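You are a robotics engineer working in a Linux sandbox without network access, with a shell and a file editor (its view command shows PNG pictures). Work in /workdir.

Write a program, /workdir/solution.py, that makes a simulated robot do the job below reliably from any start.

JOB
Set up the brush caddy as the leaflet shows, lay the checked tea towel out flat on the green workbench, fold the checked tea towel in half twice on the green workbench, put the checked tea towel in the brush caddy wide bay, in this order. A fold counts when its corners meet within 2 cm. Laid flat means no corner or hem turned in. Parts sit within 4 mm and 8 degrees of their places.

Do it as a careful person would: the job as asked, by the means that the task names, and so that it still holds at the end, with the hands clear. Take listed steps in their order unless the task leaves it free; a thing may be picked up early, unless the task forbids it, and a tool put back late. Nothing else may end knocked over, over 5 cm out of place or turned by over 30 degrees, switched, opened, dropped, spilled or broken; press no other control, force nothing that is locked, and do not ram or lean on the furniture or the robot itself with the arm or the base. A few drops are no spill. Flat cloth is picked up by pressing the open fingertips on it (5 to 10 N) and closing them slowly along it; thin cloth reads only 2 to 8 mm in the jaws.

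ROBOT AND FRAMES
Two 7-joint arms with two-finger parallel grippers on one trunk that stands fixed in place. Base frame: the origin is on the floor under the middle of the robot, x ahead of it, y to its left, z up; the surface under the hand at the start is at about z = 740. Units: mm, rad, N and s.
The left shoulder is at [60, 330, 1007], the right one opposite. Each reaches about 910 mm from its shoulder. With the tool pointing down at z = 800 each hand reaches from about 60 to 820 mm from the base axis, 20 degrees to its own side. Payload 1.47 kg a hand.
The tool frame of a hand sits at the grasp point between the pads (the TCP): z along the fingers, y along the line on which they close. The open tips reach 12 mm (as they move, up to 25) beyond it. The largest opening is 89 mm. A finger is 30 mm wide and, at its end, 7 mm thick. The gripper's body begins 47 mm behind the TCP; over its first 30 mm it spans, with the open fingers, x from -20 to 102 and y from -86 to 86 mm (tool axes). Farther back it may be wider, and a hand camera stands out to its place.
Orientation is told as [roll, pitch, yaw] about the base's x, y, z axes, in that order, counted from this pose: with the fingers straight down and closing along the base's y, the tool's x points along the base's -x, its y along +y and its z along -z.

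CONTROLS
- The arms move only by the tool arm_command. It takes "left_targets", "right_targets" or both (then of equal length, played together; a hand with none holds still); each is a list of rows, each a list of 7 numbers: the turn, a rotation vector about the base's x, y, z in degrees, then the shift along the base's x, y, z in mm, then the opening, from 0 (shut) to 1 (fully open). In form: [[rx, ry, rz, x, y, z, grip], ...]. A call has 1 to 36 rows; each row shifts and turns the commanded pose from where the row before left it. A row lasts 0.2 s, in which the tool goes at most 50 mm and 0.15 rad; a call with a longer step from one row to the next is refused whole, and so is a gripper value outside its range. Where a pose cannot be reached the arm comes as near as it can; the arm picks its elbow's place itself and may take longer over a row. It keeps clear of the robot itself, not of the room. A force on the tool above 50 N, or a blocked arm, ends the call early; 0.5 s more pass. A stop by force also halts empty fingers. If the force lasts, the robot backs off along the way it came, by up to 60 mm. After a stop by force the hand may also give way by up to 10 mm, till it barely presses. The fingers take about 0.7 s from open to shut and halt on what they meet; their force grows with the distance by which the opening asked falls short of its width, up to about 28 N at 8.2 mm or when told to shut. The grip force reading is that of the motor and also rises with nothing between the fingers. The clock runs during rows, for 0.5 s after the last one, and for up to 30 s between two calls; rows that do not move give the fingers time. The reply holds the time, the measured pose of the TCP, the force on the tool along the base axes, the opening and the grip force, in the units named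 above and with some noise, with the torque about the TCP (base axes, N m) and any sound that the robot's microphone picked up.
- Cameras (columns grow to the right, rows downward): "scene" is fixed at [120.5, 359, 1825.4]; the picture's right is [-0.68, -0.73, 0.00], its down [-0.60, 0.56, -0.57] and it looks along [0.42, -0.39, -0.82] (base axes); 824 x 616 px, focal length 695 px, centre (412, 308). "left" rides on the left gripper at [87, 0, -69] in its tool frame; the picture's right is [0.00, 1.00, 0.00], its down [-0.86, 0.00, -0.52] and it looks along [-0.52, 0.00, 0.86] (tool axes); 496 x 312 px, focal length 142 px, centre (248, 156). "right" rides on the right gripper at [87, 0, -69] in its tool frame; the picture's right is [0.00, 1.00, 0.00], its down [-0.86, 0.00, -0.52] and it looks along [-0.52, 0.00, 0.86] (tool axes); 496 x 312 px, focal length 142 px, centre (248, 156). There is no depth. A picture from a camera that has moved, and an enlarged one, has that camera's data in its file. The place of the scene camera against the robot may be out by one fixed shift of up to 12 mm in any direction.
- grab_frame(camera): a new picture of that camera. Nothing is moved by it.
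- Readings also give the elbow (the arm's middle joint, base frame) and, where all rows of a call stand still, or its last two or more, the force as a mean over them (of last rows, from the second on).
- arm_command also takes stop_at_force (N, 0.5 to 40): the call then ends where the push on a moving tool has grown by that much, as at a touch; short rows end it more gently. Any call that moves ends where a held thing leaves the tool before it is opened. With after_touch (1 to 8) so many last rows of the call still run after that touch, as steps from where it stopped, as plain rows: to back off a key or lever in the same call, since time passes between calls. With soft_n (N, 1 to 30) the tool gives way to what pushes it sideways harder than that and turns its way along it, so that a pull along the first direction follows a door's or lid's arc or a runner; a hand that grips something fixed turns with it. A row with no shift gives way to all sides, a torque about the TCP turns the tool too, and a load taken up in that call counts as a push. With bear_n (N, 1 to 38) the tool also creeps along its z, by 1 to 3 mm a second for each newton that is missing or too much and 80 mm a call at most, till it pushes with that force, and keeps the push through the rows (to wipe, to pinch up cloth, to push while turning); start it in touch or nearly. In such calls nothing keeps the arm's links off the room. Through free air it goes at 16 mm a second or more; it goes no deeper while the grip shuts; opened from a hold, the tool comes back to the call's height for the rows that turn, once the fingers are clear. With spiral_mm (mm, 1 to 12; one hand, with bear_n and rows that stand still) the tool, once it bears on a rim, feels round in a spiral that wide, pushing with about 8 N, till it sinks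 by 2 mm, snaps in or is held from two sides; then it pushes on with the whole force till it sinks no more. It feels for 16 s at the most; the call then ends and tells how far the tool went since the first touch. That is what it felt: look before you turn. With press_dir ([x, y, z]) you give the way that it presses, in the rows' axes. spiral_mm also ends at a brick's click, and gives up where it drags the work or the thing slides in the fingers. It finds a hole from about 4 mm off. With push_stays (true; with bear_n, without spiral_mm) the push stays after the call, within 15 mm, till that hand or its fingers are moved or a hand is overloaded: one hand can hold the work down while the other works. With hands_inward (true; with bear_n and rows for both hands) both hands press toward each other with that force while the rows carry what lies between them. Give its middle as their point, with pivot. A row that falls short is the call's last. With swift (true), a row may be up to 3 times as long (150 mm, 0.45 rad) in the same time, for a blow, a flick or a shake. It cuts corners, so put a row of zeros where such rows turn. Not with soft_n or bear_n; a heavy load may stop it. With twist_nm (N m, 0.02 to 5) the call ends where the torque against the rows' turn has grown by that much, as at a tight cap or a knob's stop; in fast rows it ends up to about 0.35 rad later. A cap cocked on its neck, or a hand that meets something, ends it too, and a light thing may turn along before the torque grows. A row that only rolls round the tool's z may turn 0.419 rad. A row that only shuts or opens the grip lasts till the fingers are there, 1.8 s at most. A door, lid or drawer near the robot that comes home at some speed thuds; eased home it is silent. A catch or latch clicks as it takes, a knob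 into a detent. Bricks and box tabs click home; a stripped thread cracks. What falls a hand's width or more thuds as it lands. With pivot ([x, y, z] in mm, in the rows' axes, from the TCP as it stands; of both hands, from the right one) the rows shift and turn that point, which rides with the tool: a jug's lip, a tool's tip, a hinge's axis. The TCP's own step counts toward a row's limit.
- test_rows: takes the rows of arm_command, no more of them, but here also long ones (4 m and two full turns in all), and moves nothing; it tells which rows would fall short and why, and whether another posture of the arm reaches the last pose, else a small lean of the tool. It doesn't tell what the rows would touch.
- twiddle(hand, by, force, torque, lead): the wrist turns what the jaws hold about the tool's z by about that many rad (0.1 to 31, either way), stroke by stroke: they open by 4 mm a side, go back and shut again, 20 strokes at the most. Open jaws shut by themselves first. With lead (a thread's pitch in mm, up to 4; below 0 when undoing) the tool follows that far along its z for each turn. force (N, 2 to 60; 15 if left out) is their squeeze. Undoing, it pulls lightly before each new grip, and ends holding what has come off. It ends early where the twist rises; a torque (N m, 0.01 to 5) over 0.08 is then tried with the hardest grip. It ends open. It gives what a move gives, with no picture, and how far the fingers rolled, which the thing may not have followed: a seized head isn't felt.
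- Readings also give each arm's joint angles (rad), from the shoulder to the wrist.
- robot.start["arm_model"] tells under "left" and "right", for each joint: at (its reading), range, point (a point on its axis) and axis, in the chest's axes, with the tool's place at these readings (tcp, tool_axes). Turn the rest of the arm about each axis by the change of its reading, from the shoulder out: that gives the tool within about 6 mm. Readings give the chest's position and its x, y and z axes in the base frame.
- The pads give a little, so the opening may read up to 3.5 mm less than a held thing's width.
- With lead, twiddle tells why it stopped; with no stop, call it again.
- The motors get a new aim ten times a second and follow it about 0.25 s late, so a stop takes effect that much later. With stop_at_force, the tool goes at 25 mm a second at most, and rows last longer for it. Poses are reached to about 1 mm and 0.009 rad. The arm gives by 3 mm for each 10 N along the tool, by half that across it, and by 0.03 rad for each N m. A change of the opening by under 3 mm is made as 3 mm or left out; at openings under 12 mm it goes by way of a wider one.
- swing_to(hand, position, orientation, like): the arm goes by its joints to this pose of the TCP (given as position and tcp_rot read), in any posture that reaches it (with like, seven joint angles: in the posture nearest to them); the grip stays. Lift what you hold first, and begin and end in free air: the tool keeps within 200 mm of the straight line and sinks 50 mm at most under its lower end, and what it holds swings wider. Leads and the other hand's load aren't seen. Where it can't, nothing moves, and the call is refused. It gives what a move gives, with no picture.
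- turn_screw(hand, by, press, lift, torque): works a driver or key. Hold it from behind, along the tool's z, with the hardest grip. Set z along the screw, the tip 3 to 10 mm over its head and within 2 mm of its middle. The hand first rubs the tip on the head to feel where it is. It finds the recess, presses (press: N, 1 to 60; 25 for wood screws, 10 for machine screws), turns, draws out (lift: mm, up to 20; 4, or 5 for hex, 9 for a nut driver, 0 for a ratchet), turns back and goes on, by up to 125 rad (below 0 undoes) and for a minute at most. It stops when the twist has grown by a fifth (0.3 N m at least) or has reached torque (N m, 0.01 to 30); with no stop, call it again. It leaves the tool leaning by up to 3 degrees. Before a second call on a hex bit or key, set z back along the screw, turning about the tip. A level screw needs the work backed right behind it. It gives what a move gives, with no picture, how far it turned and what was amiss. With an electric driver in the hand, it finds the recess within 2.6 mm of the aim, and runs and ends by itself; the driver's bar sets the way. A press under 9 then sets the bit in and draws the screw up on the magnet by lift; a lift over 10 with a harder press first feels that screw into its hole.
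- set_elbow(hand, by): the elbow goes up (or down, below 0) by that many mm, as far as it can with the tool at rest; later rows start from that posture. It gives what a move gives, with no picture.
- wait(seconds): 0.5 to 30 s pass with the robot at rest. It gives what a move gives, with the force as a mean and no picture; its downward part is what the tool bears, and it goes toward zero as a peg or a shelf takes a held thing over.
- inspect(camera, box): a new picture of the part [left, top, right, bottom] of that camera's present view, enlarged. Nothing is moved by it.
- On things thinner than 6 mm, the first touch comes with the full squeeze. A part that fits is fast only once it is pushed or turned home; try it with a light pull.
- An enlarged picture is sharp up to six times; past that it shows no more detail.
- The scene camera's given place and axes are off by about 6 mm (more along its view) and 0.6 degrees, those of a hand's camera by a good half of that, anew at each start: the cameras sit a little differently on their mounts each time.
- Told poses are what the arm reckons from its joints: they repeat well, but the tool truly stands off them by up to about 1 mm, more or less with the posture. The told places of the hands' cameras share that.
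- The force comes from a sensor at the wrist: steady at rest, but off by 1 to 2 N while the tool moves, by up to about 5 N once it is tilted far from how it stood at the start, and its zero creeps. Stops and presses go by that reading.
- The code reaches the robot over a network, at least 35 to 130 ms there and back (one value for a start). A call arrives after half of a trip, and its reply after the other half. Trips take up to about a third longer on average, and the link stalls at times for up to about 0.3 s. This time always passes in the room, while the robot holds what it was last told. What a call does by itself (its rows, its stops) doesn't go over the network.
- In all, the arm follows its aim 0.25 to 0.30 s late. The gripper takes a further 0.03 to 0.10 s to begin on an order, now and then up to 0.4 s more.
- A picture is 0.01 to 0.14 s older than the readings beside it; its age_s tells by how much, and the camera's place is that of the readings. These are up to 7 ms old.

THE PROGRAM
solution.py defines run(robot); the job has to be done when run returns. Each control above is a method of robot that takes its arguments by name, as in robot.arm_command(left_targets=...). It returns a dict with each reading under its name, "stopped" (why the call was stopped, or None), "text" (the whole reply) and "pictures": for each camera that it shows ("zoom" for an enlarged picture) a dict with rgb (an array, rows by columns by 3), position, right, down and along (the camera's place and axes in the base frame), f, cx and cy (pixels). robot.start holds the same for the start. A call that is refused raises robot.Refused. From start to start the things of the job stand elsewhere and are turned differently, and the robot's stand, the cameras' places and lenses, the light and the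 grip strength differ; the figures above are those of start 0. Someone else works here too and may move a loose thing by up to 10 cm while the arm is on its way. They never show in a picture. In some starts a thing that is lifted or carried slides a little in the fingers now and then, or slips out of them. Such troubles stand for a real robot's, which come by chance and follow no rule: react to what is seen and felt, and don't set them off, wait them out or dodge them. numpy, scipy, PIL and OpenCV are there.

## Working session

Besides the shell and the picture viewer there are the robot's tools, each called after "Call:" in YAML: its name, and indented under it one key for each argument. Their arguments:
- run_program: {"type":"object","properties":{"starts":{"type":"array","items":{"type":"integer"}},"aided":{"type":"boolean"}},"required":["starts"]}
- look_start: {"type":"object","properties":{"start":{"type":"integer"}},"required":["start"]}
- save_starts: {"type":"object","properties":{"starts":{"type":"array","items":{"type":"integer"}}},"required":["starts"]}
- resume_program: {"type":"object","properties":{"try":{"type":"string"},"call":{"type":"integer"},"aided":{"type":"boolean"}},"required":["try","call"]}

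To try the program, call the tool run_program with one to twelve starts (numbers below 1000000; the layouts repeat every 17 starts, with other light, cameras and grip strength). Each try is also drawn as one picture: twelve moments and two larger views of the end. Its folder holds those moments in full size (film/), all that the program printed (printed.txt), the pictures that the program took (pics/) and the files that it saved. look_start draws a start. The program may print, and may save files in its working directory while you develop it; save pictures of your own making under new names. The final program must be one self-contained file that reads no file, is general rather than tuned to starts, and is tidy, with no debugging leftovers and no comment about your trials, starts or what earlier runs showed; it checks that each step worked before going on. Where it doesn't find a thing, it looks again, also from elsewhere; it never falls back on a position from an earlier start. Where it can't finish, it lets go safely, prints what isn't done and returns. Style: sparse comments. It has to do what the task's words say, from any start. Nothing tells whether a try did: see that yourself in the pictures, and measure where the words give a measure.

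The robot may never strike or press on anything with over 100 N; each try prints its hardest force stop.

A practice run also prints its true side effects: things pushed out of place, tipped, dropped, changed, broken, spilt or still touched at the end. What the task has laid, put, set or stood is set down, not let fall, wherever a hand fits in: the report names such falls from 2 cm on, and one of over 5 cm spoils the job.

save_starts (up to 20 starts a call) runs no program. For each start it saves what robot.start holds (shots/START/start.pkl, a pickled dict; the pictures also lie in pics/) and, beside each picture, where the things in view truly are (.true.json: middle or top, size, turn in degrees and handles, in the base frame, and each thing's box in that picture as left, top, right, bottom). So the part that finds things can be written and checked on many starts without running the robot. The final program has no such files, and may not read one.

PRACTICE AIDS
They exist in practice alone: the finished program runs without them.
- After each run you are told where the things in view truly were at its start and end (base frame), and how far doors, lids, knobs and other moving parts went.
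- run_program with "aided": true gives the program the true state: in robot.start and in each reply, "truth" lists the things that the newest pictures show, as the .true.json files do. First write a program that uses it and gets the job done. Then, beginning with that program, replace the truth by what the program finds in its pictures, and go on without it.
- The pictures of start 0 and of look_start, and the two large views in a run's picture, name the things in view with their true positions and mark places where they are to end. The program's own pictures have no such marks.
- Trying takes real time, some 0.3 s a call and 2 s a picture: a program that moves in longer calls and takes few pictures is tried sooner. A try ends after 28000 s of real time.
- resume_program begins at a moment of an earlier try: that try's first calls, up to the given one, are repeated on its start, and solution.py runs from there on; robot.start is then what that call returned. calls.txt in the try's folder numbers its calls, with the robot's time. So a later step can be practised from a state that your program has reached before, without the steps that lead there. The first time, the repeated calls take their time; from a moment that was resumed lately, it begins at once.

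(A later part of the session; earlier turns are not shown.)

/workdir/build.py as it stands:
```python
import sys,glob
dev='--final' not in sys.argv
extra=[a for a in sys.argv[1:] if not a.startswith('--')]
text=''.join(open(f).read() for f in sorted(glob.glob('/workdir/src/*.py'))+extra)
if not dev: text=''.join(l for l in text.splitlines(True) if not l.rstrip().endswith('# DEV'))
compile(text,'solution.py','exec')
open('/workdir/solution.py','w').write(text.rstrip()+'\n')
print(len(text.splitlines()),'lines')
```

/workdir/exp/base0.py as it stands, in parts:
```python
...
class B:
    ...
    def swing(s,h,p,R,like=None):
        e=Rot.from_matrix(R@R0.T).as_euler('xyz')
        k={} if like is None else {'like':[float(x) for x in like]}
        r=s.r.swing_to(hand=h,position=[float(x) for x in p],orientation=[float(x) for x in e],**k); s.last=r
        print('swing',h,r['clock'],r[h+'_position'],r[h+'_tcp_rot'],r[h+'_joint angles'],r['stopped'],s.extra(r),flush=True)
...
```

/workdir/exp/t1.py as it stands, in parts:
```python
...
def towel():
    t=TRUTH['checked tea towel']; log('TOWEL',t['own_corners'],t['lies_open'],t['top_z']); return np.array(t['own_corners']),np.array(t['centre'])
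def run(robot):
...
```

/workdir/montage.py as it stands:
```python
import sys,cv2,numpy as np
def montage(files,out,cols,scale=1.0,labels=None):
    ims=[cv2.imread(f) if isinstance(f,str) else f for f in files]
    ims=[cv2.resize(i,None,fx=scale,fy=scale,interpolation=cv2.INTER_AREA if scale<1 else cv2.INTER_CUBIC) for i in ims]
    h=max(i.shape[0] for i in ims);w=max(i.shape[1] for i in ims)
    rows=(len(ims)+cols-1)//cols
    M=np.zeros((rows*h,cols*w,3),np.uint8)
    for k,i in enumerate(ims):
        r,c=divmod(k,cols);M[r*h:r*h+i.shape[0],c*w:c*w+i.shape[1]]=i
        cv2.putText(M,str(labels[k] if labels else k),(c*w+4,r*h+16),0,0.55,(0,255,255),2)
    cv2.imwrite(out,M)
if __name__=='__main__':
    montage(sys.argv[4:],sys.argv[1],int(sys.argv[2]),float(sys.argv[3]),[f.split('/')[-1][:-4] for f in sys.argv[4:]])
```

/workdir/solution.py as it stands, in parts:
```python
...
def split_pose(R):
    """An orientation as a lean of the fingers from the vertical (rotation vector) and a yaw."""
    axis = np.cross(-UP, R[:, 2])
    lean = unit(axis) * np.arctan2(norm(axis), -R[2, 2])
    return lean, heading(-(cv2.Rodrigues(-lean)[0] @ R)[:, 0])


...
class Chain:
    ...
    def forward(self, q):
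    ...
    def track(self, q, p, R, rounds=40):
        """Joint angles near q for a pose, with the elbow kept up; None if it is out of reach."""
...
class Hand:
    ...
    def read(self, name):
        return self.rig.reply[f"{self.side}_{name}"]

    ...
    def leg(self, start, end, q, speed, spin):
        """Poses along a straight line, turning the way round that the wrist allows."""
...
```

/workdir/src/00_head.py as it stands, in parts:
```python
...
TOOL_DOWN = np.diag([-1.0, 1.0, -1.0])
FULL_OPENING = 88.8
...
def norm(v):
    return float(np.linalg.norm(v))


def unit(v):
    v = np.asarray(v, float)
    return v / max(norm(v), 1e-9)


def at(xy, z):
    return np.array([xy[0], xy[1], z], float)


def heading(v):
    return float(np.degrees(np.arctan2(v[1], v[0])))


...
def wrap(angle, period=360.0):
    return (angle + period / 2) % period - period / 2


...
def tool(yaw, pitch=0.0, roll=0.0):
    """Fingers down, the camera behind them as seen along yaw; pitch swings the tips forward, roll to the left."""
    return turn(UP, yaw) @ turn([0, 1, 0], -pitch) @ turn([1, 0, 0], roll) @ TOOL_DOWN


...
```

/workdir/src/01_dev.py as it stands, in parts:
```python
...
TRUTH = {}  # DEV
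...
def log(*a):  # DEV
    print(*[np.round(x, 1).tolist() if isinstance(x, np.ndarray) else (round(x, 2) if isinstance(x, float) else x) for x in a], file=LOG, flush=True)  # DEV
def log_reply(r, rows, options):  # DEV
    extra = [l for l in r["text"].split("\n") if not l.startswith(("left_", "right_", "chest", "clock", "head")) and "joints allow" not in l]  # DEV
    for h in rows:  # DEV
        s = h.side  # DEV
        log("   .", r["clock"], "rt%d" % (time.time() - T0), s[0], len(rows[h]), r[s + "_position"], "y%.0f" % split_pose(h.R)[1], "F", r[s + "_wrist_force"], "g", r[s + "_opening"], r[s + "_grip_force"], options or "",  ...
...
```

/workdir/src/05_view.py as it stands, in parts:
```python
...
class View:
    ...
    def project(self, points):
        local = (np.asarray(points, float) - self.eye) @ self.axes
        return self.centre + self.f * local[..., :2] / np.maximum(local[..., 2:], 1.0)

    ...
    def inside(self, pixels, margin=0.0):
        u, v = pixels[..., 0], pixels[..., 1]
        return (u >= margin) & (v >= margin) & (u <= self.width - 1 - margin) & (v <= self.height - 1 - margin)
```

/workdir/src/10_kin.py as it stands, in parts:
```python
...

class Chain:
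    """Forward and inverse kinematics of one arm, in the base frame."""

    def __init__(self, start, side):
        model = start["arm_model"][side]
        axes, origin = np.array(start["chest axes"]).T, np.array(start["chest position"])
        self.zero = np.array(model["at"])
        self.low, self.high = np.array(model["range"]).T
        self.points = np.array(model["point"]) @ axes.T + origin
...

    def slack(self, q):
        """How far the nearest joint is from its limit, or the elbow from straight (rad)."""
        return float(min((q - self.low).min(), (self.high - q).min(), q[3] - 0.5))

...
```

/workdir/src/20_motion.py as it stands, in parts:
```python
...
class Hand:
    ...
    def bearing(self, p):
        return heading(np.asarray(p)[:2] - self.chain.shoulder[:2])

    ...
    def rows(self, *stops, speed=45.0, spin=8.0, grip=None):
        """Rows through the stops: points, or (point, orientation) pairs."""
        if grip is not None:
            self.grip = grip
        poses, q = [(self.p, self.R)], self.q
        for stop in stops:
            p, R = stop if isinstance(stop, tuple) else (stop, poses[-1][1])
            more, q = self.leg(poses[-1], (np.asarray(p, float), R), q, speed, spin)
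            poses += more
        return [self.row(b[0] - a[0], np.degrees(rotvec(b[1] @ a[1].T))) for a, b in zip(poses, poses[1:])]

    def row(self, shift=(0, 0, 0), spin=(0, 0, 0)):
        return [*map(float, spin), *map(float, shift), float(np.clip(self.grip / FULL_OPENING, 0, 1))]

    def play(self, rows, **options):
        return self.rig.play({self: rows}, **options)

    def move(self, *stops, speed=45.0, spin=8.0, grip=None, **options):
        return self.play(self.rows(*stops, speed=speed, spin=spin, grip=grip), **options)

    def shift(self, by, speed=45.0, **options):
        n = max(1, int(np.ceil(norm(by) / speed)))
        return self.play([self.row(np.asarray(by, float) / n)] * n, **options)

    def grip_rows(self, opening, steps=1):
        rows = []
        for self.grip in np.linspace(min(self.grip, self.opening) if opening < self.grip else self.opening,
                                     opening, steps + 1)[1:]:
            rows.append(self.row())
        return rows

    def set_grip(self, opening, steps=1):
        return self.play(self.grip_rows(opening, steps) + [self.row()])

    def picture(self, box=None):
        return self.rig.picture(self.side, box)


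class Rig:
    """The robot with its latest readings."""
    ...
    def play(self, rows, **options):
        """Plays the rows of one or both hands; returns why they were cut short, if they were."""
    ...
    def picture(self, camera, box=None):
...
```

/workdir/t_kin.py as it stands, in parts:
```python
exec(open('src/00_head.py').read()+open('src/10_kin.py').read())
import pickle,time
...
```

```bash
cd /workdir; ls runs/005_start9; for d in runs/005*; do echo $d; grep TOWEL $d/log.txt | uniq; done; python3 montage.py tmp/a.png 5 0.8 runs/005*/pics/*zoom.png
```

```text
calls.txt
film
film.png
log.txt
pics
printed.txt
solution.py
views.pkl
runs/005_start2
TOWEL [[375.0, -360.0, 741.0], [356.0, -478.0, 741.0], [386.0, -593.0, 741.0], [409.0, -405.0, 761.0]] 0.2 797.0
TOWEL [[385.0, -715.0, 842.0], [416.0, -620.0, 962.0], [411.0, -616.0, 1192.0], [387.0, -608.0, 1040.0]] 0.09 1212.0
TOWEL [[396.0, -625.0, 741.0], [462.0, -708.0, 763.0], [414.0, -823.0, 763.0], [472.0, -791.0, 741.0]] 0.36 772.0
TOWEL [[405.0, -627.0, 741.0], [463.0, -708.0, 763.0], [414.0, -823.0, 763.0], [472.0, -791.0, 741.0]] 0.35 772.0
TOWEL [[477.0, -634.0, 976.0], [413.0, -625.0, 1209.0], [452.0, -711.0, 947.0], [372.0, -712.0, 843.0]] 0.13 1209.0
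TOWEL [[468.0, -768.0, 760.0], [393.0, -832.0, 773.0], [470.0, -713.0, 745.0], [382.0, -629.0, 743.0]] 0.34 787.0
TOWEL [[384.0, -613.0, 912.0], [366.0, -706.0, 823.0], [413.0, -660.0, 970.0], [424.0, -626.0, 1182.0]] 0.15 1203.0
TOWEL [[375.0, -612.0, 742.0], [338.0, -814.0, 744.0], [361.0, -673.0, 755.0], [411.0, -423.0, 746.0]] 0.36 773.0
runs/005_start3
TOWEL [[369.0, -366.0, 741.0], [351.0, -477.0, 741.0], [389.0, -580.0, 741.0], [406.0, -409.0, 747.0]] 0.18 807.0
TOWEL [[418.0, -689.0, 819.0], [384.0, -773.0, 978.0], [410.0, -626.0, 1187.0], [400.0, -727.0, 983.0]] 0.1 1208.0
TOWEL [[400.0, -609.0, 741.0], [442.0, -732.0, 741.0], [435.0, -892.0, 741.0], [486.0, -660.0, 741.0]] 0.32 774.0
TOWEL [[438.0, -566.0, 1067.0], [454.0, -632.0, 1100.0], [424.0, -721.0, 957.0], [430.0, -643.0, 1124.0]] 0.13 1208.0
TOWEL [[465.0, -465.0, 743.0], [437.0, -508.0, 753.0], [401.0, -704.0, 743.0], [423.0, -497.0, 754.0]] 0.25 790.0
TOWEL [[422.0, -607.0, 922.0], [412.0, -677.0, 908.0], [424.0, -677.0, 1031.0], [420.0, -647.0, 1144.0]] 0.13 1202.0
TOWEL [[380.0, -600.0, 741.0], [409.0, -655.0, 742.0], [430.0, -741.0, 743.0], [417.0, -805.0, 742.0]] 0.28 787.0
runs/005_start8
TOWEL [[432.0, -319.0, 741.0], [421.0, -436.0, 741.0], [453.0, -550.0, 741.0], [480.0, -382.0, 742.0]] 0.2 792.0
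TOWEL [[394.0, -643.0, 818.0], [451.0, -569.0, 966.0], [464.0, -573.0, 1190.0], [492.0, -635.0, 933.0]] 0.1 1208.0
TOWEL [[390.0, -523.0, 741.0], [522.0, -615.0, 743.0], [481.0, -851.0, 742.0], [444.0, -654.0, 745.0]] 0.35 789.0
TOWEL [[461.0, -577.0, 1202.0], [449.0, -539.0, 927.0], [456.0, -655.0, 814.0], [388.0, -545.0, 958.0]] 0.11 1203.0
TOWEL [[471.0, -376.0, 751.0], [476.0, -579.0, 741.0], [446.0, -769.0, 747.0], [474.0, -520.0, 741.0]] 0.39 783.0
TOWEL [[392.0, -605.0, 1000.0], [433.0, -608.0, 962.0], [464.0, -562.0, 976.0], [443.0, -570.0, 1023.0]] 0.14 1195.0
TOWEL [[372.0, -687.0, 758.0], [398.0, -678.0, 744.0], [429.0, -621.0, 745.0], [424.0, -646.0, 761.0]] 0.18 783.0
TOWEL [[506.0, -574.0, 898.0], [432.0, -638.0, 788.0], [426.0, -543.0, 942.0], [461.0, -571.0, 1199.0]] 0.16 1199.0
TOWEL [[474.0, -625.0, 760.0], [452.0, -761.0, 741.0], [445.0, -597.0, 741.0], [456.0, -370.0, 743.0]] 0.49 775.0
runs/005_start9
TOWEL [[427.0, -380.0, 741.0], [399.0, -489.0, 741.0], [426.0, -610.0, 741.0], [469.0, -442.0, 744.0]] 0.21 797.0
TOWEL [[429.0, -683.0, 869.0], [388.0, -627.0, 1052.0], [420.0, -630.0, 1180.0], [369.0, -644.0, 934.0]] 0.07 1219.0
TOWEL [[420.0, -668.0, 741.0], [373.0, -743.0, 771.0], [427.0, -838.0, 759.0], [356.0, -639.0, 741.0]] 0.32 777.0
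TOWEL [[447.0, -595.0, 1143.0], [456.0, -641.0, 1032.0], [415.0, -671.0, 930.0], [405.0, -618.0, 1106.0]] 0.15 1214.0
TOWEL [[447.0, -410.0, 741.0], [451.0, -568.0, 741.0], [438.0, -675.0, 746.0], [441.0, -500.0, 741.0]] 0.34 776.0
TOWEL [[371.0, -650.0, 997.0], [417.0, -617.0, 1185.0], [449.0, -585.0, 1002.0], [416.0, -657.0, 935.0]] 0.13 1208.0
TOWEL [[334.0, -732.0, 741.0], [413.0, -818.0, 763.0], [477.0, -663.0, 746.0], [415.0, -655.0, 744.0]] 0.28 792.0
TOWEL [[406.0, -591.0, 903.0], [447.0, -635.0, 891.0], [420.0, -603.0, 1182.0], [411.0, -621.0, 1196.0]] 0.11 1198.0
TOWEL [[391.0, -629.0, 743.0], [461.0, -630.0, 741.0], [468.0, -430.0, 741.0], [411.0, -421.0, 751.0]] 0.35 788.0
```

View /workdir/tmp/a.png

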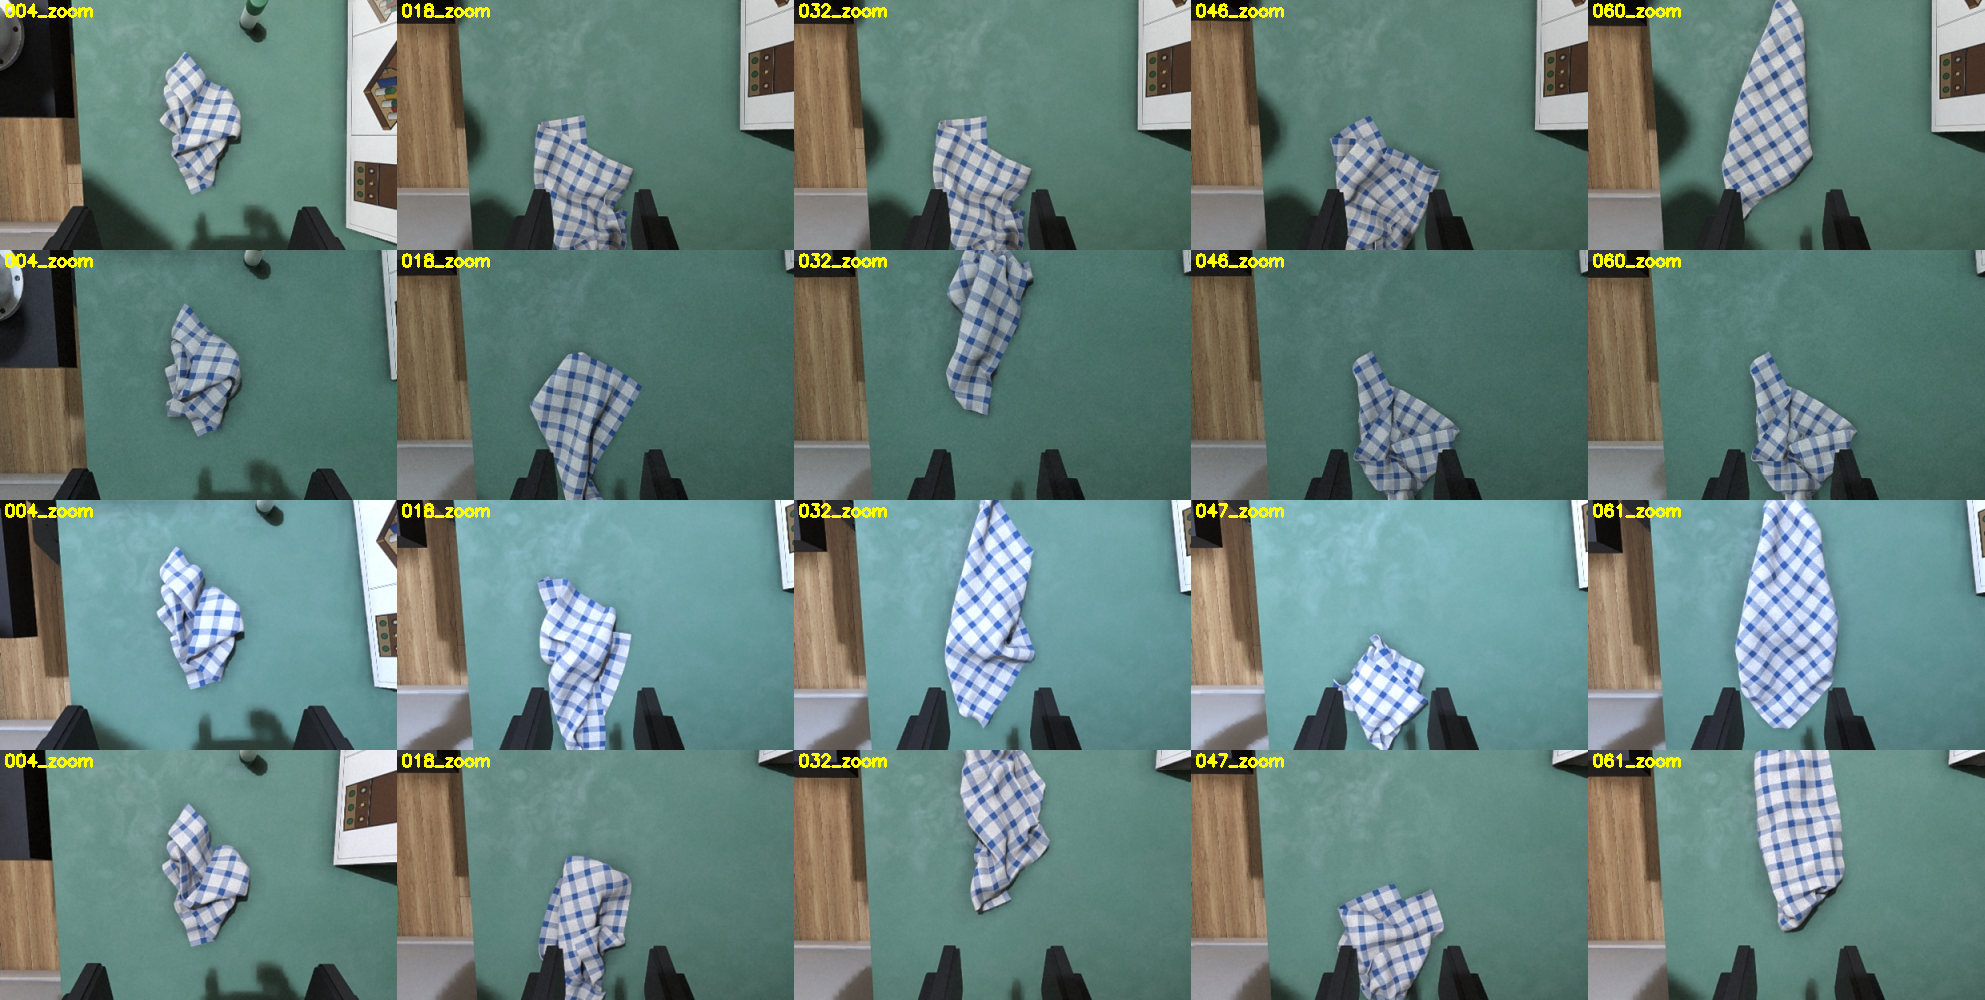

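```bash
cd /workdir; tail -3 runs/005_start8/calls.txt; cat > exp/common.py <<'E'
NSHOT=[0]
def ortho(views, centre, size=640, z=742, res=1.0):
    n=int(size/res); g=(np.arange(n)-n/2)*res
    P=np.stack([centre[0]-g[:,None]+0*g[None],centre[1]-g[None]+0*g[:,None],np.full((n,n),z)],-1)
    out=np.zeros((n,n,3),np.uint8)
    for v in views:
        uv=v.project(P).astype(np.float32)
        ok=v.inside(uv)
        out[ok]=cv2.remap(v.rgb,uv[...,0],uv[...,1],cv2.INTER_LINEAR)[ok]
    return out
def top_view(hand, xy, yaw=-90, h=470, tiles=False, label=''):
    R=tool(yaw,-13)
    eye=at(xy,740+h)
    p=eye-R@np.array([87,0,-69.])
    if hand.p[2]<850: hand.move(at(hand.p,880))
    hand.move((p,R),grip=FULL_OPENING)
    boxes=[[101,0,395,185]] if not tiles else [[x,y,x+149,y+94] for x in (100,247) for y in (0,92)]
    vs=[hand.picture(b) for b in boxes]
    im=ortho(vs,xy)[...,::-1].copy()
    C,_=towel()
    for k,c in enumerate(C):
        q=(int(320-(c[1]-xy[1])),int(320-(c[0]-xy[0])))
        cv2.circle(im,q,5,(0,0,255),1); cv2.putText(im,str(k),(q[0]+6,q[1]),0,0.6,(0,0,255),2)
    cv2.putText(im,label+' %.2f'%TRUTH['checked tea towel']['lies_open'],(5,630),0,0.7,(0,255,255),2)
    NSHOT[0]+=1; cv2.imwrite('top%02d.png'%NSHOT[0],im)
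def pinch(hand,p,yaw,z=740,op=36,force=6,either=True):
    if either and abs(wrap(yaw-hand.bearing(p)))<60: yaw+=180
    R=tool(yaw)
    hand.move((at(p,860),R),at(p,z+36),grip=op)
    hand.shift([0,0,-20],stop_at_force=2.5)
    hand.play([hand.row()]*2+hand.grip_rows(0,6)+[hand.row()],bear_n=force)
    log('PINCH',p,yaw,hand.opening,hand.p[2])
def towel():
    t=TRUTH['checked tea towel']; C=np.array(t['own_corners'])
    log('TOWEL',C.astype(int).tolist(),t['lies_open'],t['top_z'],np.linalg.norm(C-np.roll(C,-1,0),axis=1).round()); return C,np.array(t['centre'])
def let_go(hand,op=30):
    hand.set_grip(op); hand.shift([0,0,90])
E
cat > exp/t2.py <<'E'
def run(robot):
    rig=Rig(robot); R,L=rig.right,rig.left
    mid=np.array([470,-590.])
    top_view(R,mid)
    p=np.array([500,-620.])
    pinch(R,p,-90,z=760)
    R.move(at(p,790),at(p+[190,0],790),speed=25); let_go(R)
    top_view(R,mid+[60,0])
    for it in range(3):
        C,ctr=towel()
        k=[1,3,0,2][int(np.argmin(C[[1,3,0,2],0]))] if it==0 else int(np.argmax(C[:,1]*(1 if it==1 else -1)))
        k=0 if it==0 and C[0,0]<C[2,0] else (2 if it==0 else k)
        d=unit(ctr[:2]-C[k,:2]); p=C[k,:2]+d*20
        pinch(R,p,heading(d))
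        goal=[np.array([290,-600.]),mid+[0,230],mid-[0,230]][it]
        R.move(at(p,785),at(goal,785),at(goal,772),speed=25); let_go(R)
        top_view(R,mid)
E
python3 build.py exp/common.py exp/t2.py; cat > tops.sh <<'E'
#!/bin/bash
# usage: tops.sh cols scale dirs...
c=$1; s=$2; shift; shift
python3 /workdir/montage.py /workdir/tmp/a.png $c $s $(for d in "$@"; do ls $d/top*.png; done)
E
chmod +x tops.sh
```

```text
46 105.8 s arm_command
47 107.9 s arm_command
48 107.9 s inspect
379 lines
```

Call:
resume_program:
  try: "005_start8"
  call: 61
  aided: true

```text
refused: call: 1 to 48 in that try
```

Call:
resume_program:
  try: "005_start8"
  call: 48
  aided: true

```text
start 8: the program ran to its end; ended at 171 s after 34 calls; force stops 0; side effects: none; picture: runs/006_start8/film.png
truly, at the start (base frame, mm): brush caddy middle [382.0, -82.0, 760.0], turned -86.0 degrees; caddy handle middle [631.0, -110.0, 791.0], turned -90.0 degrees; red tube middle [543.0, 17.0, 783.0], turned -90.0 degrees; red stencil brush middle [597.0, -33.0, 811.0], turned -90.0 degrees; paste stick middle [589.0, -85.0, 787.0], turned 156.0 degrees; yellow tube middle [543.0, -33.0, 783.0], turned -90.0 degrees; yellow stencil brush middle [597.0, 67.0, 811.0], turned -90.0 degrees; paste stick middle [553.0, -138.0, 787.0], turned -90.0 degrees; blue tube middle [703.0, 74.0, 754.0], turned -96.0 degrees; blue stencil brush middle [597.0, 17.0, 811.0], turned -90.0 degrees; paste stick middle [567.0, -261.0, 781.0], turned 5.0 degrees; checked tea towel middle [468.0, -439.0, 761.0], its own corners [[432.0, -319.0, 741.0], [421.0, -436.0, 741.0], [453.0, -550.0, 741.0], [480.0, -382.0, 742.0]], 20% lying open; green workbench top [648.0, -298.0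, 740.0], turned -90.0 degrees; brush caddy wide bay top [379.0, -27.0, 748.0], turned -86.0 degrees; small yellow t-shirt middle [519.0, 437.0, 772.0], its own corners (two of the hem, then the upper outer ends) [[428.0, 407.0, 746.0], [515.0, 399.0, 742.0], [593.0, 366.0, 743.0], [487.0, 532.0, 741.0]], the middle of its top edge [608.0, 483.0, 747.0], 23% lying open; brush board middle [583.0, -58.0, 758.0], turned -90.0 degrees
truly, at the end (base frame, mm): brush caddy middle [382.0, -82.0, 760.0], turned -86.0 degrees; caddy handle middle [631.0, -110.0, 791.0], turned -90.0 degrees; red tube middle [543.0, 17.0, 783.0], turned -90.0 degrees; red stencil brush middle [597.0, -33.0, 811.0], turned -90.0 degrees; paste stick middle [589.0, -85.0, 787.0], turned 156.0 degrees; yellow tube middle [543.0, -33.0, 783.0], turned -90.0 degrees; yellow stencil brush middle [597.0, 67.0, 811.0], turned -90.0 degrees; paste stick middle [553.0, -138.0, 787.0], turned -90.0 degrees; blue tube middle [703.0, 74.0, 754.0], turned -96.0 degrees; blue stencil brush middle [597.0, 17.0, 811.0], turned -90.0 degrees; paste stick middle [567.0, -261.0, 781.0], turned 5.0 degrees; checked tea towel middle [460.0, -555.0, 749.0], its own corners [[478.0, -622.0, 741.0], [449.0, -733.0, 741.0], [448.0, -598.0, 741.0], [465.0, -342.0, 741.0]], 51% lying open; green workbench top [648.0, -298.0, 740.0], turned -90.0 degrees; brush caddy wide bay top [379.0, -27.0, 748.0], turned -86.0 degrees; small yellow t-shirt middle [519.0, 437.0, 772.0], its own corners (two of the hem, then the upper outer ends) [[428.0, 407.0, 746.0], [515.0, 399.0, 742.0], [593.0, 366.0, 743.0], [487.0, 532.0, 741.0]], the middle of its top edge [608.0, 483.0, 747.0], 23% lying open
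```

```bash
cd /workdir; d=$(ls -d runs/* | tail -1); echo $d; grep -E "TOWEL|PINCH" $d/log.txt | uniq; ./tops.sh 3 0.8 $d
```

```text
runs/006_start8
TOWEL [[474, -625, 760], [452, -761, 741], [445, -597, 741], [456, -370, 743]] 0.49 775.0 [139.0, 164.0, 227.0, 256.0]
PINCH [500.0, -620.0] 90 0.0 945.3
TOWEL [[476, -623, 758], [466, -753, 741], [445, -597, 741], [457, -370, 742]] 0.48 776.0 [131.0, 157.0, 227.0, 254.0]
PINCH [458.8, -582.5] 46.55 0.0 897.1
TOWEL [[477, -631, 741], [460, -752, 741], [446, -601, 741], [446, -377, 741]] 0.48 774.0 [122.0, 152.0, 224.0, 256.0]
PINCH [447.2, -397.0] -86.65 1.6 766.3
TOWEL [[478, -622, 741], [449, -733, 741], [448, -598, 741], [465, -342, 741]] 0.51 769.0 [115.0, 135.0, 257.0, 280.0]
PINCH [450.2, -713.0] 86.46 0.0 939.7
TOWEL [[478, -622, 741], [449, -733, 741], [448, -598, 741], [465, -342, 741]] 0.51 769.0 [115.0, 135.0, 257.0, 280.0]
```

View /workdir/tmp/a.png

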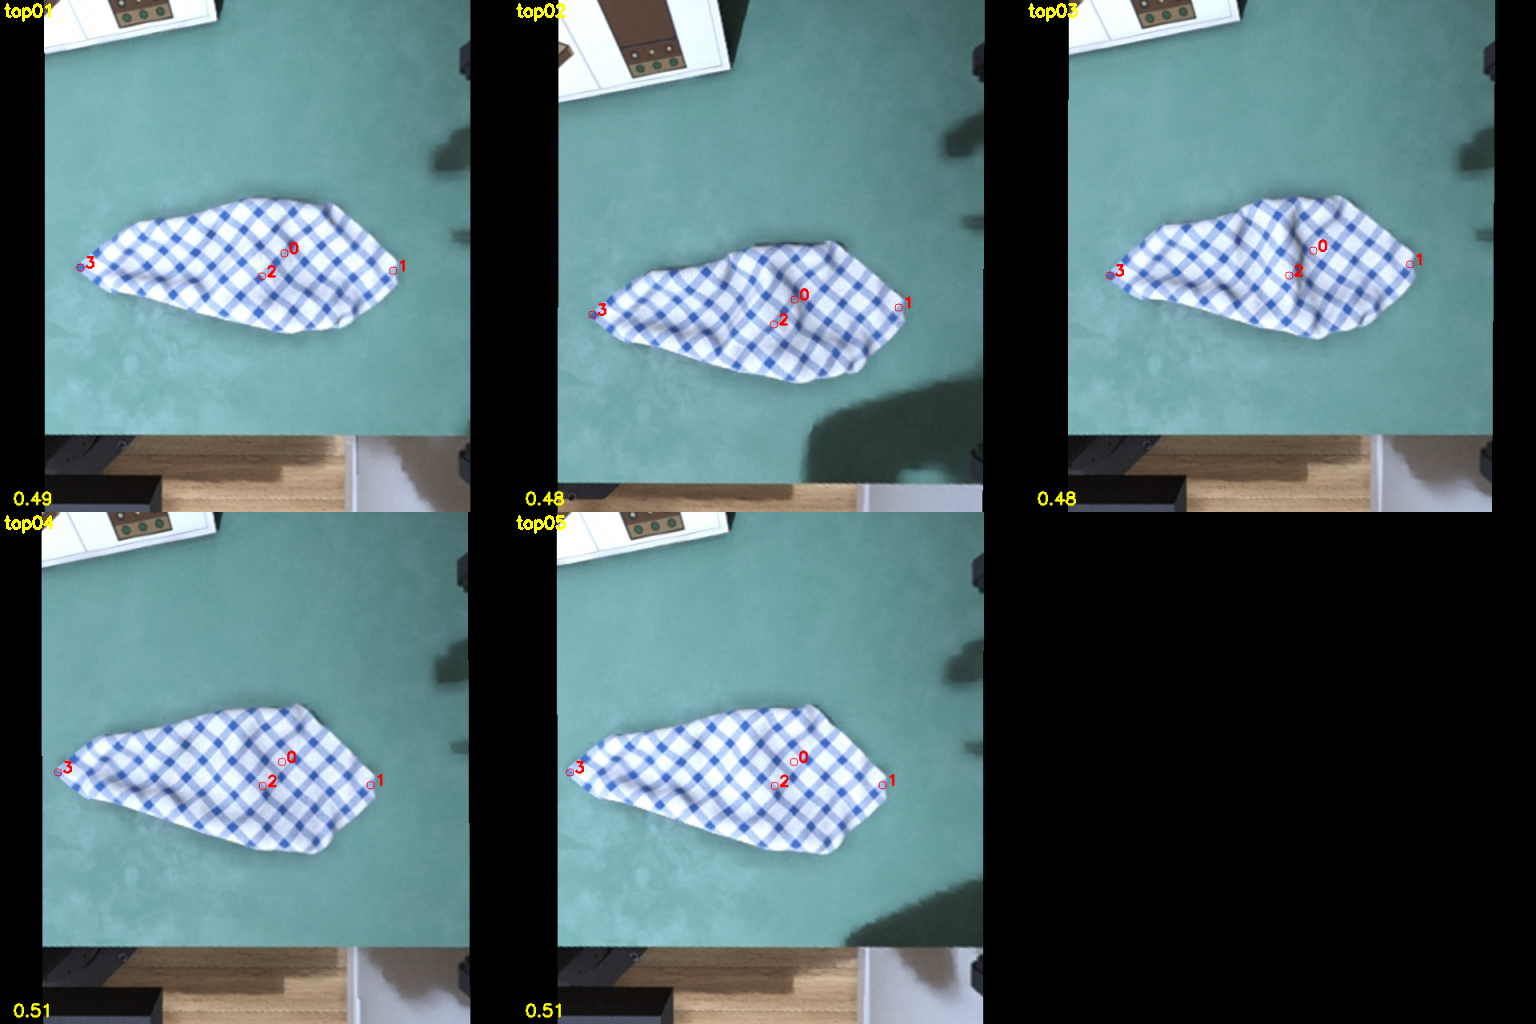

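```bash
cd /workdir; head -12 runs/006_start8/log.txt | cut -c1-420
```

```text
   . 108.9 rt274 r 2 [469.9, -659.1, 1123.1] y-90 F [0.5, 0.0, -0.4] g 88.8 0.1  
TOWEL [[474, -625, 760], [452, -761, 741], [445, -597, 741], [456, -370, 743]] 0.49 775.0 [139.0, 164.0, 227.0, 256.0]
   . 112.7 rt278 r 27 [485.7, -638.2, 986.2] y4 F [0.1, 0.2, -0.1] g 35.5 0.0  right hand out of reach, approached as far as the arm can: row 14 (row 14: joint 7 at its end (1 is at the shoulder); short by 10.0 mm and 0.122 rad)
   . 114.1 rt280 r 1 [485.8, -638.1, 966.0] y4 F [0.2, 0.2, -0.2] g 35.5 0.1 {'stop_at_force': 2.5} 
   . 116.5 rt282 r 9 [485.2, -635.9, 945.3] y4 F [0.4, 0.1, 0.0] g 0.0 20.0 {'bear_n': 6} 
PINCH [500.0, -620.0] 90 0.0 945.3
   . 118.7 rt286 r 15 [510.6, -620.6, 788.7] y4 F [0.2, 0.5, -0.1] g 0.0 20.4  right hand out of reach, approached as far as the arm can: row 8 (row 8: joint 7 at its end (1 is at the shoulder); short by 13.0 mm and 0.0 rad)
   . 119.9 rt290 r 2 [510.7, -620.8, 788.8] y4 F [0.2, 0.2, -0.3] g 30.0 0.1  
   . 121.7 rt292 r 2 [510.6, -621.3, 878.3] y4 F [0.3, 0.2, -0.1] g 30.0 0.0  
   . 125.2 rt294 r 13 [530.1, -658.1, 1123.2] y-90 F [0.5, 0.5, -0.1] g 88.3 0.0  
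TOWEL [[476, -623, 758], [466, -753, 741], [445, -597, 741], [457, -370, 742]] 0.48 776.0 [131.0, 157.0, 227.0, 254.0]
TOWEL [[476, -623, 758], [466, -753, 741], [445, -597, 741], [457, -370, 742]] 0.48 776.0 [131.0, 157.0, 227.0, 254.0]
```

```bash
cd /workdir; cat > tmp/dbg.py <<'E'
import os; os.chdir('/workdir/tmp')
exec(open('/workdir/solution.py').read())
import pickle
class Rb: pass
rb=Rb(); rb.start=pickle.load(open('/workdir/shots/8/start.pkl','rb'))
rig=Rig(rb)
v=pickle.load(open('/workdir/runs/006_start8/views.pkl','rb'))
rig.reply=dict(rb.start,**v['state'])
R=rig.right
print(R.q,R.p,R.chain.forward(R.q)[:2])
poses,q=R.leg((R.p,R.R),(np.array([500,-620,860.]),tool(90)),R.q,45,8)
print(q,[round(split_pose(p[1])[1]) for p in poses])
now=R.q
for p in poses:
    now=R.chain.track(now,*p); print(np.round(now,2))
E
python3 tmp/dbg.py
```

```text
[ 1.658 -0.644 -1.855  1.084 -0.419  1.883 -1.944] [ 469.9 -659.1 1123.1] (array([ 469.96532119, -658.82799279, 1123.72283985]), array([[-0.00419277,  0.99999019,  0.00176071],
       [ 0.97524924,  0.00369879,  0.22108072],
       [ 0.22107228,  0.00264441, -0.97525487]]))
[ 2.35032074 -2.37803535 -0.19529546  1.95527687 -2.82851805  2.69032042
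 -5.07796187] [-83, -75, -68, -61, -54, -47, -39, -32, -25, -18, -11, -3, 4, 11, 18, 25, 32, 40, 47, 54, 61, 68, 76, 83, 90]
[ 1.86 -1.33 -0.75  1.06 -1.46  2.41 -1.68]
[ 2.05 -1.5  -0.39  1.12 -1.88  2.64 -1.81]
[ 2.11 -1.57 -0.29  1.19 -2.02  2.71 -1.96]
[ 2.15 -1.63 -0.24  1.25 -2.11  2.75 -2.1 ]
[ 2.18 -1.67 -0.2   1.31 -2.17  2.77 -2.25]
[ 2.2  -1.72 -0.18  1.36 -2.22  2.79 -2.38]
[ 2.21 -1.76 -0.17  1.41 -2.25  2.8  -2.52]
[ 2.22 -1.8  -0.16  1.45 -2.28  2.8  -2.66]
[ 2.23 -1.83 -0.16  1.49 -2.31  2.81 -2.79]
[ 2.24 -1.87 -0.16  1.53 -2.33  2.81 -2.93]
[ 2.24 -1.91 -0.16  1.57 -2.36  2.81 -3.06]
[ 2.25 -1.94 -0.17  1.61 -2.38  2.8  -3.2 ]
[ 2.25 -1.98 -0.17  1.64 -2.41  2.8  -3.34]
[ 2.26 -2.01 -0.17  1.68 -2.43  2.8  -3.48]
[ 2.26 -2.04 -0.18  1.71 -2.46  2.79 -3.62]
[ 2.27 -2.08 -0.18  1.74 -2.49  2.78 -3.76]
[ 2.27 -2.11 -0.19  1.77 -2.52  2.78 -3.9 ]
[ 2.28 -2.15 -0.19  1.8  -2.55  2.77 -4.04]
[ 2.28 -2.18 -0.19  1.82 -2.58  2.76 -4.19]
[ 2.29 -2.21 -0.2   1.85 -2.62  2.75 -4.33]
[ 2.3  -2.25 -0.2   1.87 -2.66  2.74 -4.48]
[ 2.31 -2.28 -0.2   1.9  -2.7   2.73 -4.63]
[ 2.32 -2.31 -0.2   1.92 -2.74  2.72 -4.78]
[ 2.34 -2.34 -0.2   1.94 -2.78  2.7  -4.93]
[ 2.35 -2.38 -0.2   1.96 -2.83  2.69 -5.08]
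```

```bash
cd /workdir; cat > devlib.py <<'E'
import pickle,glob,os
def views(d):
    out=[]
    with open(d+'/views.pkl','rb') as f:
        while True:
            try: out.append(pickle.load(f))
            except EOFError: break
    files=sorted(glob.glob(d+'/pics/*.png'))
    files=[f for f in files if not os.path.basename(f).startswith('000_')]
    if len(files)==len(out):
        for v,f in zip(out,files): v['file']=f
    return out
E
python3 - <<'E'
from devlib import *
for d in ['runs/005_start8','runs/005_start9','runs/006_start8']:
    print(d)
    for v in views(d): print(v['n'],v['camera'],v['state']['right_position'],v['state']['right_joint angles'],v['state']['right_elbow'])
E
```

```text
runs/005_start8
1 scene [371.3, -122.1, 1072.8] [1.08, -0.391, -0.4, 2.089, -0.15, 1.415, -2.41] [47.0, -399.0, 1295.9]
2 right [468.1, -490.8, 1062.3] [0.695, 0.079, -1.309, 1.747, 0.405, 1.623, -2.224] [121.0, -346.1, 1297.8]
3 scene [461.7, -591.0, 1216.7] [1.595, -0.445, -1.658, 1.096, -0.482, 1.953, -1.834] [115.9, -458.9, 1269.1]
4 right [463.7, -646.2, 1062.6] [1.531, -0.726, -1.81, 1.274, -0.328, 1.789, -1.93] [103.1, -536.0, 1217.9]
5 scene [461.7, -591.8, 1218.0] [1.655, -0.387, -1.801, 1.075, -0.407, 1.944, -1.888] [121.1, -447.2, 1274.0]
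6 right [462.7, -645.8, 1062.9] [1.532, -0.73, -1.813, 1.269, -0.323, 1.796, -1.929] [103.1, -536.0, 1217.1]
7 scene [463.3, -592.8, 1217.7] [1.669, -0.363, -1.85, 1.082, -0.377, 1.927, -1.906] [122.0, -441.9, 1276.1]
8 right [462.4, -646.8, 1061.9] [1.595, -0.602, -2.012, 1.285, -0.183, 1.756, -2.028] [112.1, -513.1, 1235.9]
9 scene [461.7, -592.7, 1216.9] [1.656, -0.356, -1.854, 1.091, -0.363, 1.922, -1.911] [120.0, -441.0, 1277.0]
10 right [462.7, -645.0, 1062.6] [1.546, -0.71, -1.847, 1.264, -0.3, 1.796, -1.943] [106.0, -533.0, 1220.0]
runs/005_start9
1 scene [413.0, -208.7, 1017.9] [1.337, -0.559, -0.815, 2.229, -0.407, 1.337, -2.44] [68.2, -459.9, 1274.9]
2 right [445.6, -546.1, 1062.6] [1.185, -0.517, -1.546, 1.689, -0.127, 1.611, -1.888] [55.1, -483.0, 1262.1]
3 scene [411.7, -641.9, 1216.8] [1.487, -0.239, -1.97, 1.157, -0.234, 1.878, -2.135] [101.1, -422.9, 1286.9]
4 right [413.1, -695.9, 1063.6] [1.532, -0.597, -2.08, 1.234, -0.187, 1.817, -2.168] [98.9, -517.0, 1235.1]
5 scene [413.0, -641.2, 1217.9] [1.466, -0.291, -1.878, 1.134, -0.297, 1.904, -2.098] [98.8, -434.1, 1283.0]
6 right [413.1, -695.1, 1061.2] [1.477, -0.707, -1.906, 1.213, -0.304, 1.857, -2.086] [89.9, -537.1, 1219.0]
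7 scene [413.9, -642.1, 1219.3] [1.573, -0.229, -2.07, 1.134, -0.218, 1.885, -2.149] [105.8, -421.0, 1287.0]
8 right [413.5, -695.3, 1062.8] [1.571, -0.571, -2.154, 1.23, -0.143, 1.815, -2.197] [104.1, -513.1, 1238.1]
9 scene [411.3, -642.6, 1215.8] [1.508, -0.255, -1.977, 1.143, -0.248, 1.894, -2.128] [102.0, -427.1, 1285.1]
10 right [413.0, -696.6, 1062.7] [1.607, -0.557, -2.22, 1.218, -0.11, 1.822, -2.217] [108.0, -509.8, 1238.9]
runs/006_start8
1 right [469.9, -659.1, 1123.1] [1.658, -0.644, -1.855, 1.084, -0.419, 1.883, -1.944] [126.9, -512.9, 1231.9]
2 right [530.1, -658.1, 1123.2] [2.107, -1.002, -1.398, 0.527, -1.143, 2.211, -1.833] [227.9, -512.0, 1172.9]
3 right [470.6, -660.3, 1122.9] [1.651, -0.939, -1.395, 1.037, -0.819, 2.053, -1.74] [130.0, -556.1, 1188.3]
4 right [470.8, -658.4, 1124.1] [1.665, -0.939, -1.393, 1.025, -0.824, 2.066, -1.745] [132.9, -554.9, 1188.1]
5 right [470.2, -660.0, 1124.0] [1.817, -1.229, -0.894, 0.986, -1.326, 2.344, -1.602] [164.0, -576.9, 1135.9]
```

```bash
cd /workdir; python3 - <<'E'
import re
p='src/10_kin.py'; s=open(p).read()
a=s.index('    def slack'); 
s=s[:a]+'''    def posture(self, p, R):
        """The elbow-up posture for a pose, whatever the joint limits; None if it is out of reach."""
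        q = np.array([self.sign * np.radians(heading(p - self.shoulder)), 0.0, 0, 1.7, 0, 1.2, 0])
        q[6] -= self.sign * np.radians(wrap(split_pose(R)[1] - split_pose(self.forward(q)[1])[1]))
        q = self.track(q, p, R, 60)
        if q is not None:
            q[[4, 6]] = wrap(q[[4, 6]], 2 * np.pi)
        return q

    def solve(self, p, R):
        """The same, but only if it leaves every joint some room."""
        q = self.posture(np.asarray(p, float), R)
        if q is None or np.any(q < self.low + JOINT_ROOM) or np.any(q > self.high - JOINT_ROOM):
            return None
        return q


'''
s=s.replace('class Chain:','JOINT_ROOM = np.array([0.2, 0.2, 0.2, 0.62, 0.3, 0.2, 0.2])\n\n\nclass Chain:').replace("np.any(q > self.high - JOINT_ROOM)","np.any(q > self.high - np.minimum(JOINT_ROOM, 0.3))")
open(p,'w').write(s)
p='src/20_motion.py'; s=open(p).read()
s=s.replace("""        poses, q = [(self.p, self.R)], self.q
""","""        poses, q = [(self.p, self.R)], self.chain.posture(self.p, self.R)
        if q is None:
            q = self.q
        q[6] = self.q[6] + wrap(q[6] - self.q[6], 2 * np.pi)
""")
s=s.replace("""    def shift(self""",'''    def swing(self, p, R):
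        """Goes through free air into the elbow-up posture for a pose."""
        like = self.chain.solve(p, R)
        if like is None:
            return False
        try:
            self.rig.reply = self.rig.robot.swing_to(
                hand=self.side, position=[float(x) for x in p], like=[float(x) for x in like],
                orientation=[float(x) for x in Rotation.from_matrix(R @ TOOL_DOWN).as_euler("xyz")])
        except self.rig.robot.Refused as e:
            log("swing refused", e)  # DEV
            return False
        log_reply(self.rig.reply, {self: []}, {"swing": self.q.tolist()})  # DEV
        return True

    def shift(self''')
open(p,'w').write(s)
p='exp/common.py'; s=open(p).read()
s=s.replace("    hand.move((p,R),grip=FULL_OPENING)\n","    if abs(hand.q[2])>0.5 and hand.p[2]<1000: hand.move(at(hand.p,1000),grip=FULL_OPENING)\n    if abs(hand.q[2])>0.5: hand.swing(p,R)\n    hand.move((p,R),grip=FULL_OPENING)\n")
open(p,'w').write(s)
E
python3 build.py exp/common.py exp/t2.py; python3 tmp/dbg.py 2>&1 | head -3
```

```text
402 lines
[ 1.658 -0.644 -1.855  1.084 -0.419  1.883 -1.944] [ 469.9 -659.1 1123.1] (array([ 469.96532119, -658.82799279, 1123.72283985]), array([[-0.00419277,  0.99999019,  0.00176071],
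       [ 0.97524924,  0.00369879,  0.22108072],
       [ 0.22107228,  0.00264441, -0.97525487]]))
```

Call:
resume_program:
  try: "005_start8"
  call: 48
  aided: true

```text
start 8: the program ran to its end; ended at 194 s after 37 calls; force stops 1, the hardest at 50 N; side effects: none; picture: runs/007_start8/film.png
truly, at the start (base frame, mm): brush caddy middle [382.0, -82.0, 760.0], turned -86.0 degrees; caddy handle middle [631.0, -110.0, 791.0], turned -90.0 degrees; red tube middle [543.0, 17.0, 783.0], turned -90.0 degrees; red stencil brush middle [597.0, -33.0, 811.0], turned -90.0 degrees; paste stick middle [589.0, -85.0, 787.0], turned 156.0 degrees; yellow tube middle [543.0, -33.0, 783.0], turned -90.0 degrees; yellow stencil brush middle [597.0, 67.0, 811.0], turned -90.0 degrees; paste stick middle [553.0, -138.0, 787.0], turned -90.0 degrees; blue tube middle [703.0, 74.0, 754.0], turned -96.0 degrees; blue stencil brush middle [597.0, 17.0, 811.0], turned -90.0 degrees; paste stick middle [567.0, -261.0, 781.0], turned 5.0 degrees; checked tea towel middle [468.0, -439.0, 761.0], its own corners [[432.0, -319.0, 741.0], [421.0, -436.0, 741.0], [453.0, -550.0, 741.0], [480.0, -382.0, 742.0]], 20% lying open; green workbench top [648.0, -298.0, 740.0], turned -90.0 degrees; brush caddy wide bay top [379.0, -27.0, 748.0], turned -86.0 degrees; small yellow t-shirt middle [519.0, 437.0, 772.0], its own corners (two of the hem, then the upper outer ends) [[428.0, 407.0, 746.0], [515.0, 399.0, 742.0], [593.0, 366.0, 743.0], [487.0, 532.0, 741.0]], the middle of its top edge [608.0, 483.0, 747.0], 23% lying open; brush board middle [583.0, -58.0, 758.0], turned -90.0 degrees
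truly, at the end (base frame, mm): brush caddy middle [382.0, -82.0, 760.0], turned -86.0 degrees; caddy handle middle [631.0, -110.0, 791.0], turned -90.0 degrees; red tube middle [543.0, 17.0, 783.0], turned -90.0 degrees; red stencil brush middle [597.0, -33.0, 811.0], turned -90.0 degrees; paste stick middle [589.0, -85.0, 787.0], turned 156.0 degrees; yellow tube middle [543.0, -33.0, 783.0], turned -90.0 degrees; yellow stencil brush middle [597.0, 67.0, 811.0], turned -90.0 degrees; paste stick middle [553.0, -138.0, 787.0], turned -90.0 degrees; blue tube middle [703.0, 74.0, 754.0], turned -96.0 degrees; blue stencil brush middle [597.0, 17.0, 811.0], turned -90.0 degrees; paste stick middle [567.0, -261.0, 781.0], turned 5.0 degrees; checked tea towel middle [364.0, -656.0, 751.0], its own corners [[376.0, -687.0, 741.0], [468.0, -819.0, 741.0], [333.0, -661.0, 741.0], [262.0, -480.0, 741.0]], 47% lying open; green workbench top [648.0, -298.0, 740.0], turned -90.0 degrees; brush caddy wide bay top [379.0, -27.0, 748.0], turned -86.0 degrees; small yellow t-shirt middle [519.0, 437.0, 772.0], its own corners (two of the hem, then the upper outer ends) [[428.0, 407.0, 746.0], [515.0, 399.0, 742.0], [593.0, 366.0, 743.0], [487.0, 532.0, 741.0]], the middle of its top edge [608.0, 483.0, 747.0], 23% lying open
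```

```bash
cd /workdir; d=$(ls -d runs/* | tail -1); echo $d; grep -E "TOWEL|PINCH|swing|reach" $d/log.txt | uniq | cut -c1-250; ./tops.sh 3 0.8 $d
```

```text
runs/007_start8
   . 111.3 rt3 r 0 [470.2, -659.4, 1123.1] y-90 F [0.5, 0.3, 0.0] g 39.6 0.0 {'swing': [-0.744, 0.368, -0.024, 1.096, 0.18, 1.831, -2.304]} 
TOWEL [[474, -625, 760], [452, -761, 741], [445, -597, 741], [456, -370, 743]] 0.49 775.0 [139.0, 164.0, 227.0, 256.0]
PINCH [500.0, -620.0] 90 0.0 766.6
TOWEL [[471, -632, 742], [453, -760, 741], [448, -598, 741], [455, -377, 741]] 0.47 772.0 [129.0, 162.0, 221.0, 256.0]
PINCH [463.1, -584.8] 41.19 10.8 771.8
TOWEL [[312, -644, 744], [349, -754, 741], [275, -612, 741], [332, -417, 741]] 0.43 785.0 [116.0, 160.0, 203.0, 228.0]
PINCH [329.4, -436.8] -97.47 0.0 766.1
TOWEL [[312, -644, 744], [349, -754, 741], [276, -611, 741], [326, -413, 741]] 0.44 785.0 [116.0, 161.0, 204.0, 231.0]
PINCH [344.0, -734.6] 104.47 1.2 766.3
   . 193.4 rt137 r 0 [469.5, -659.4, 1123.4] y-90 F [0.6, 0.3, -0.1] g 88.8 0.1 {'swing': [-0.724, 0.367, -0.052, 1.1, 0.188, 1.831, -2.313]} stops so far: 1, the hardest at 50 N
TOWEL [[376, -687, 741], [468, -819, 741], [333, -661, 741], [262, -480, 741]] 0.47 776.0 [161.0, 208.0, 194.0, 236.0]
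```

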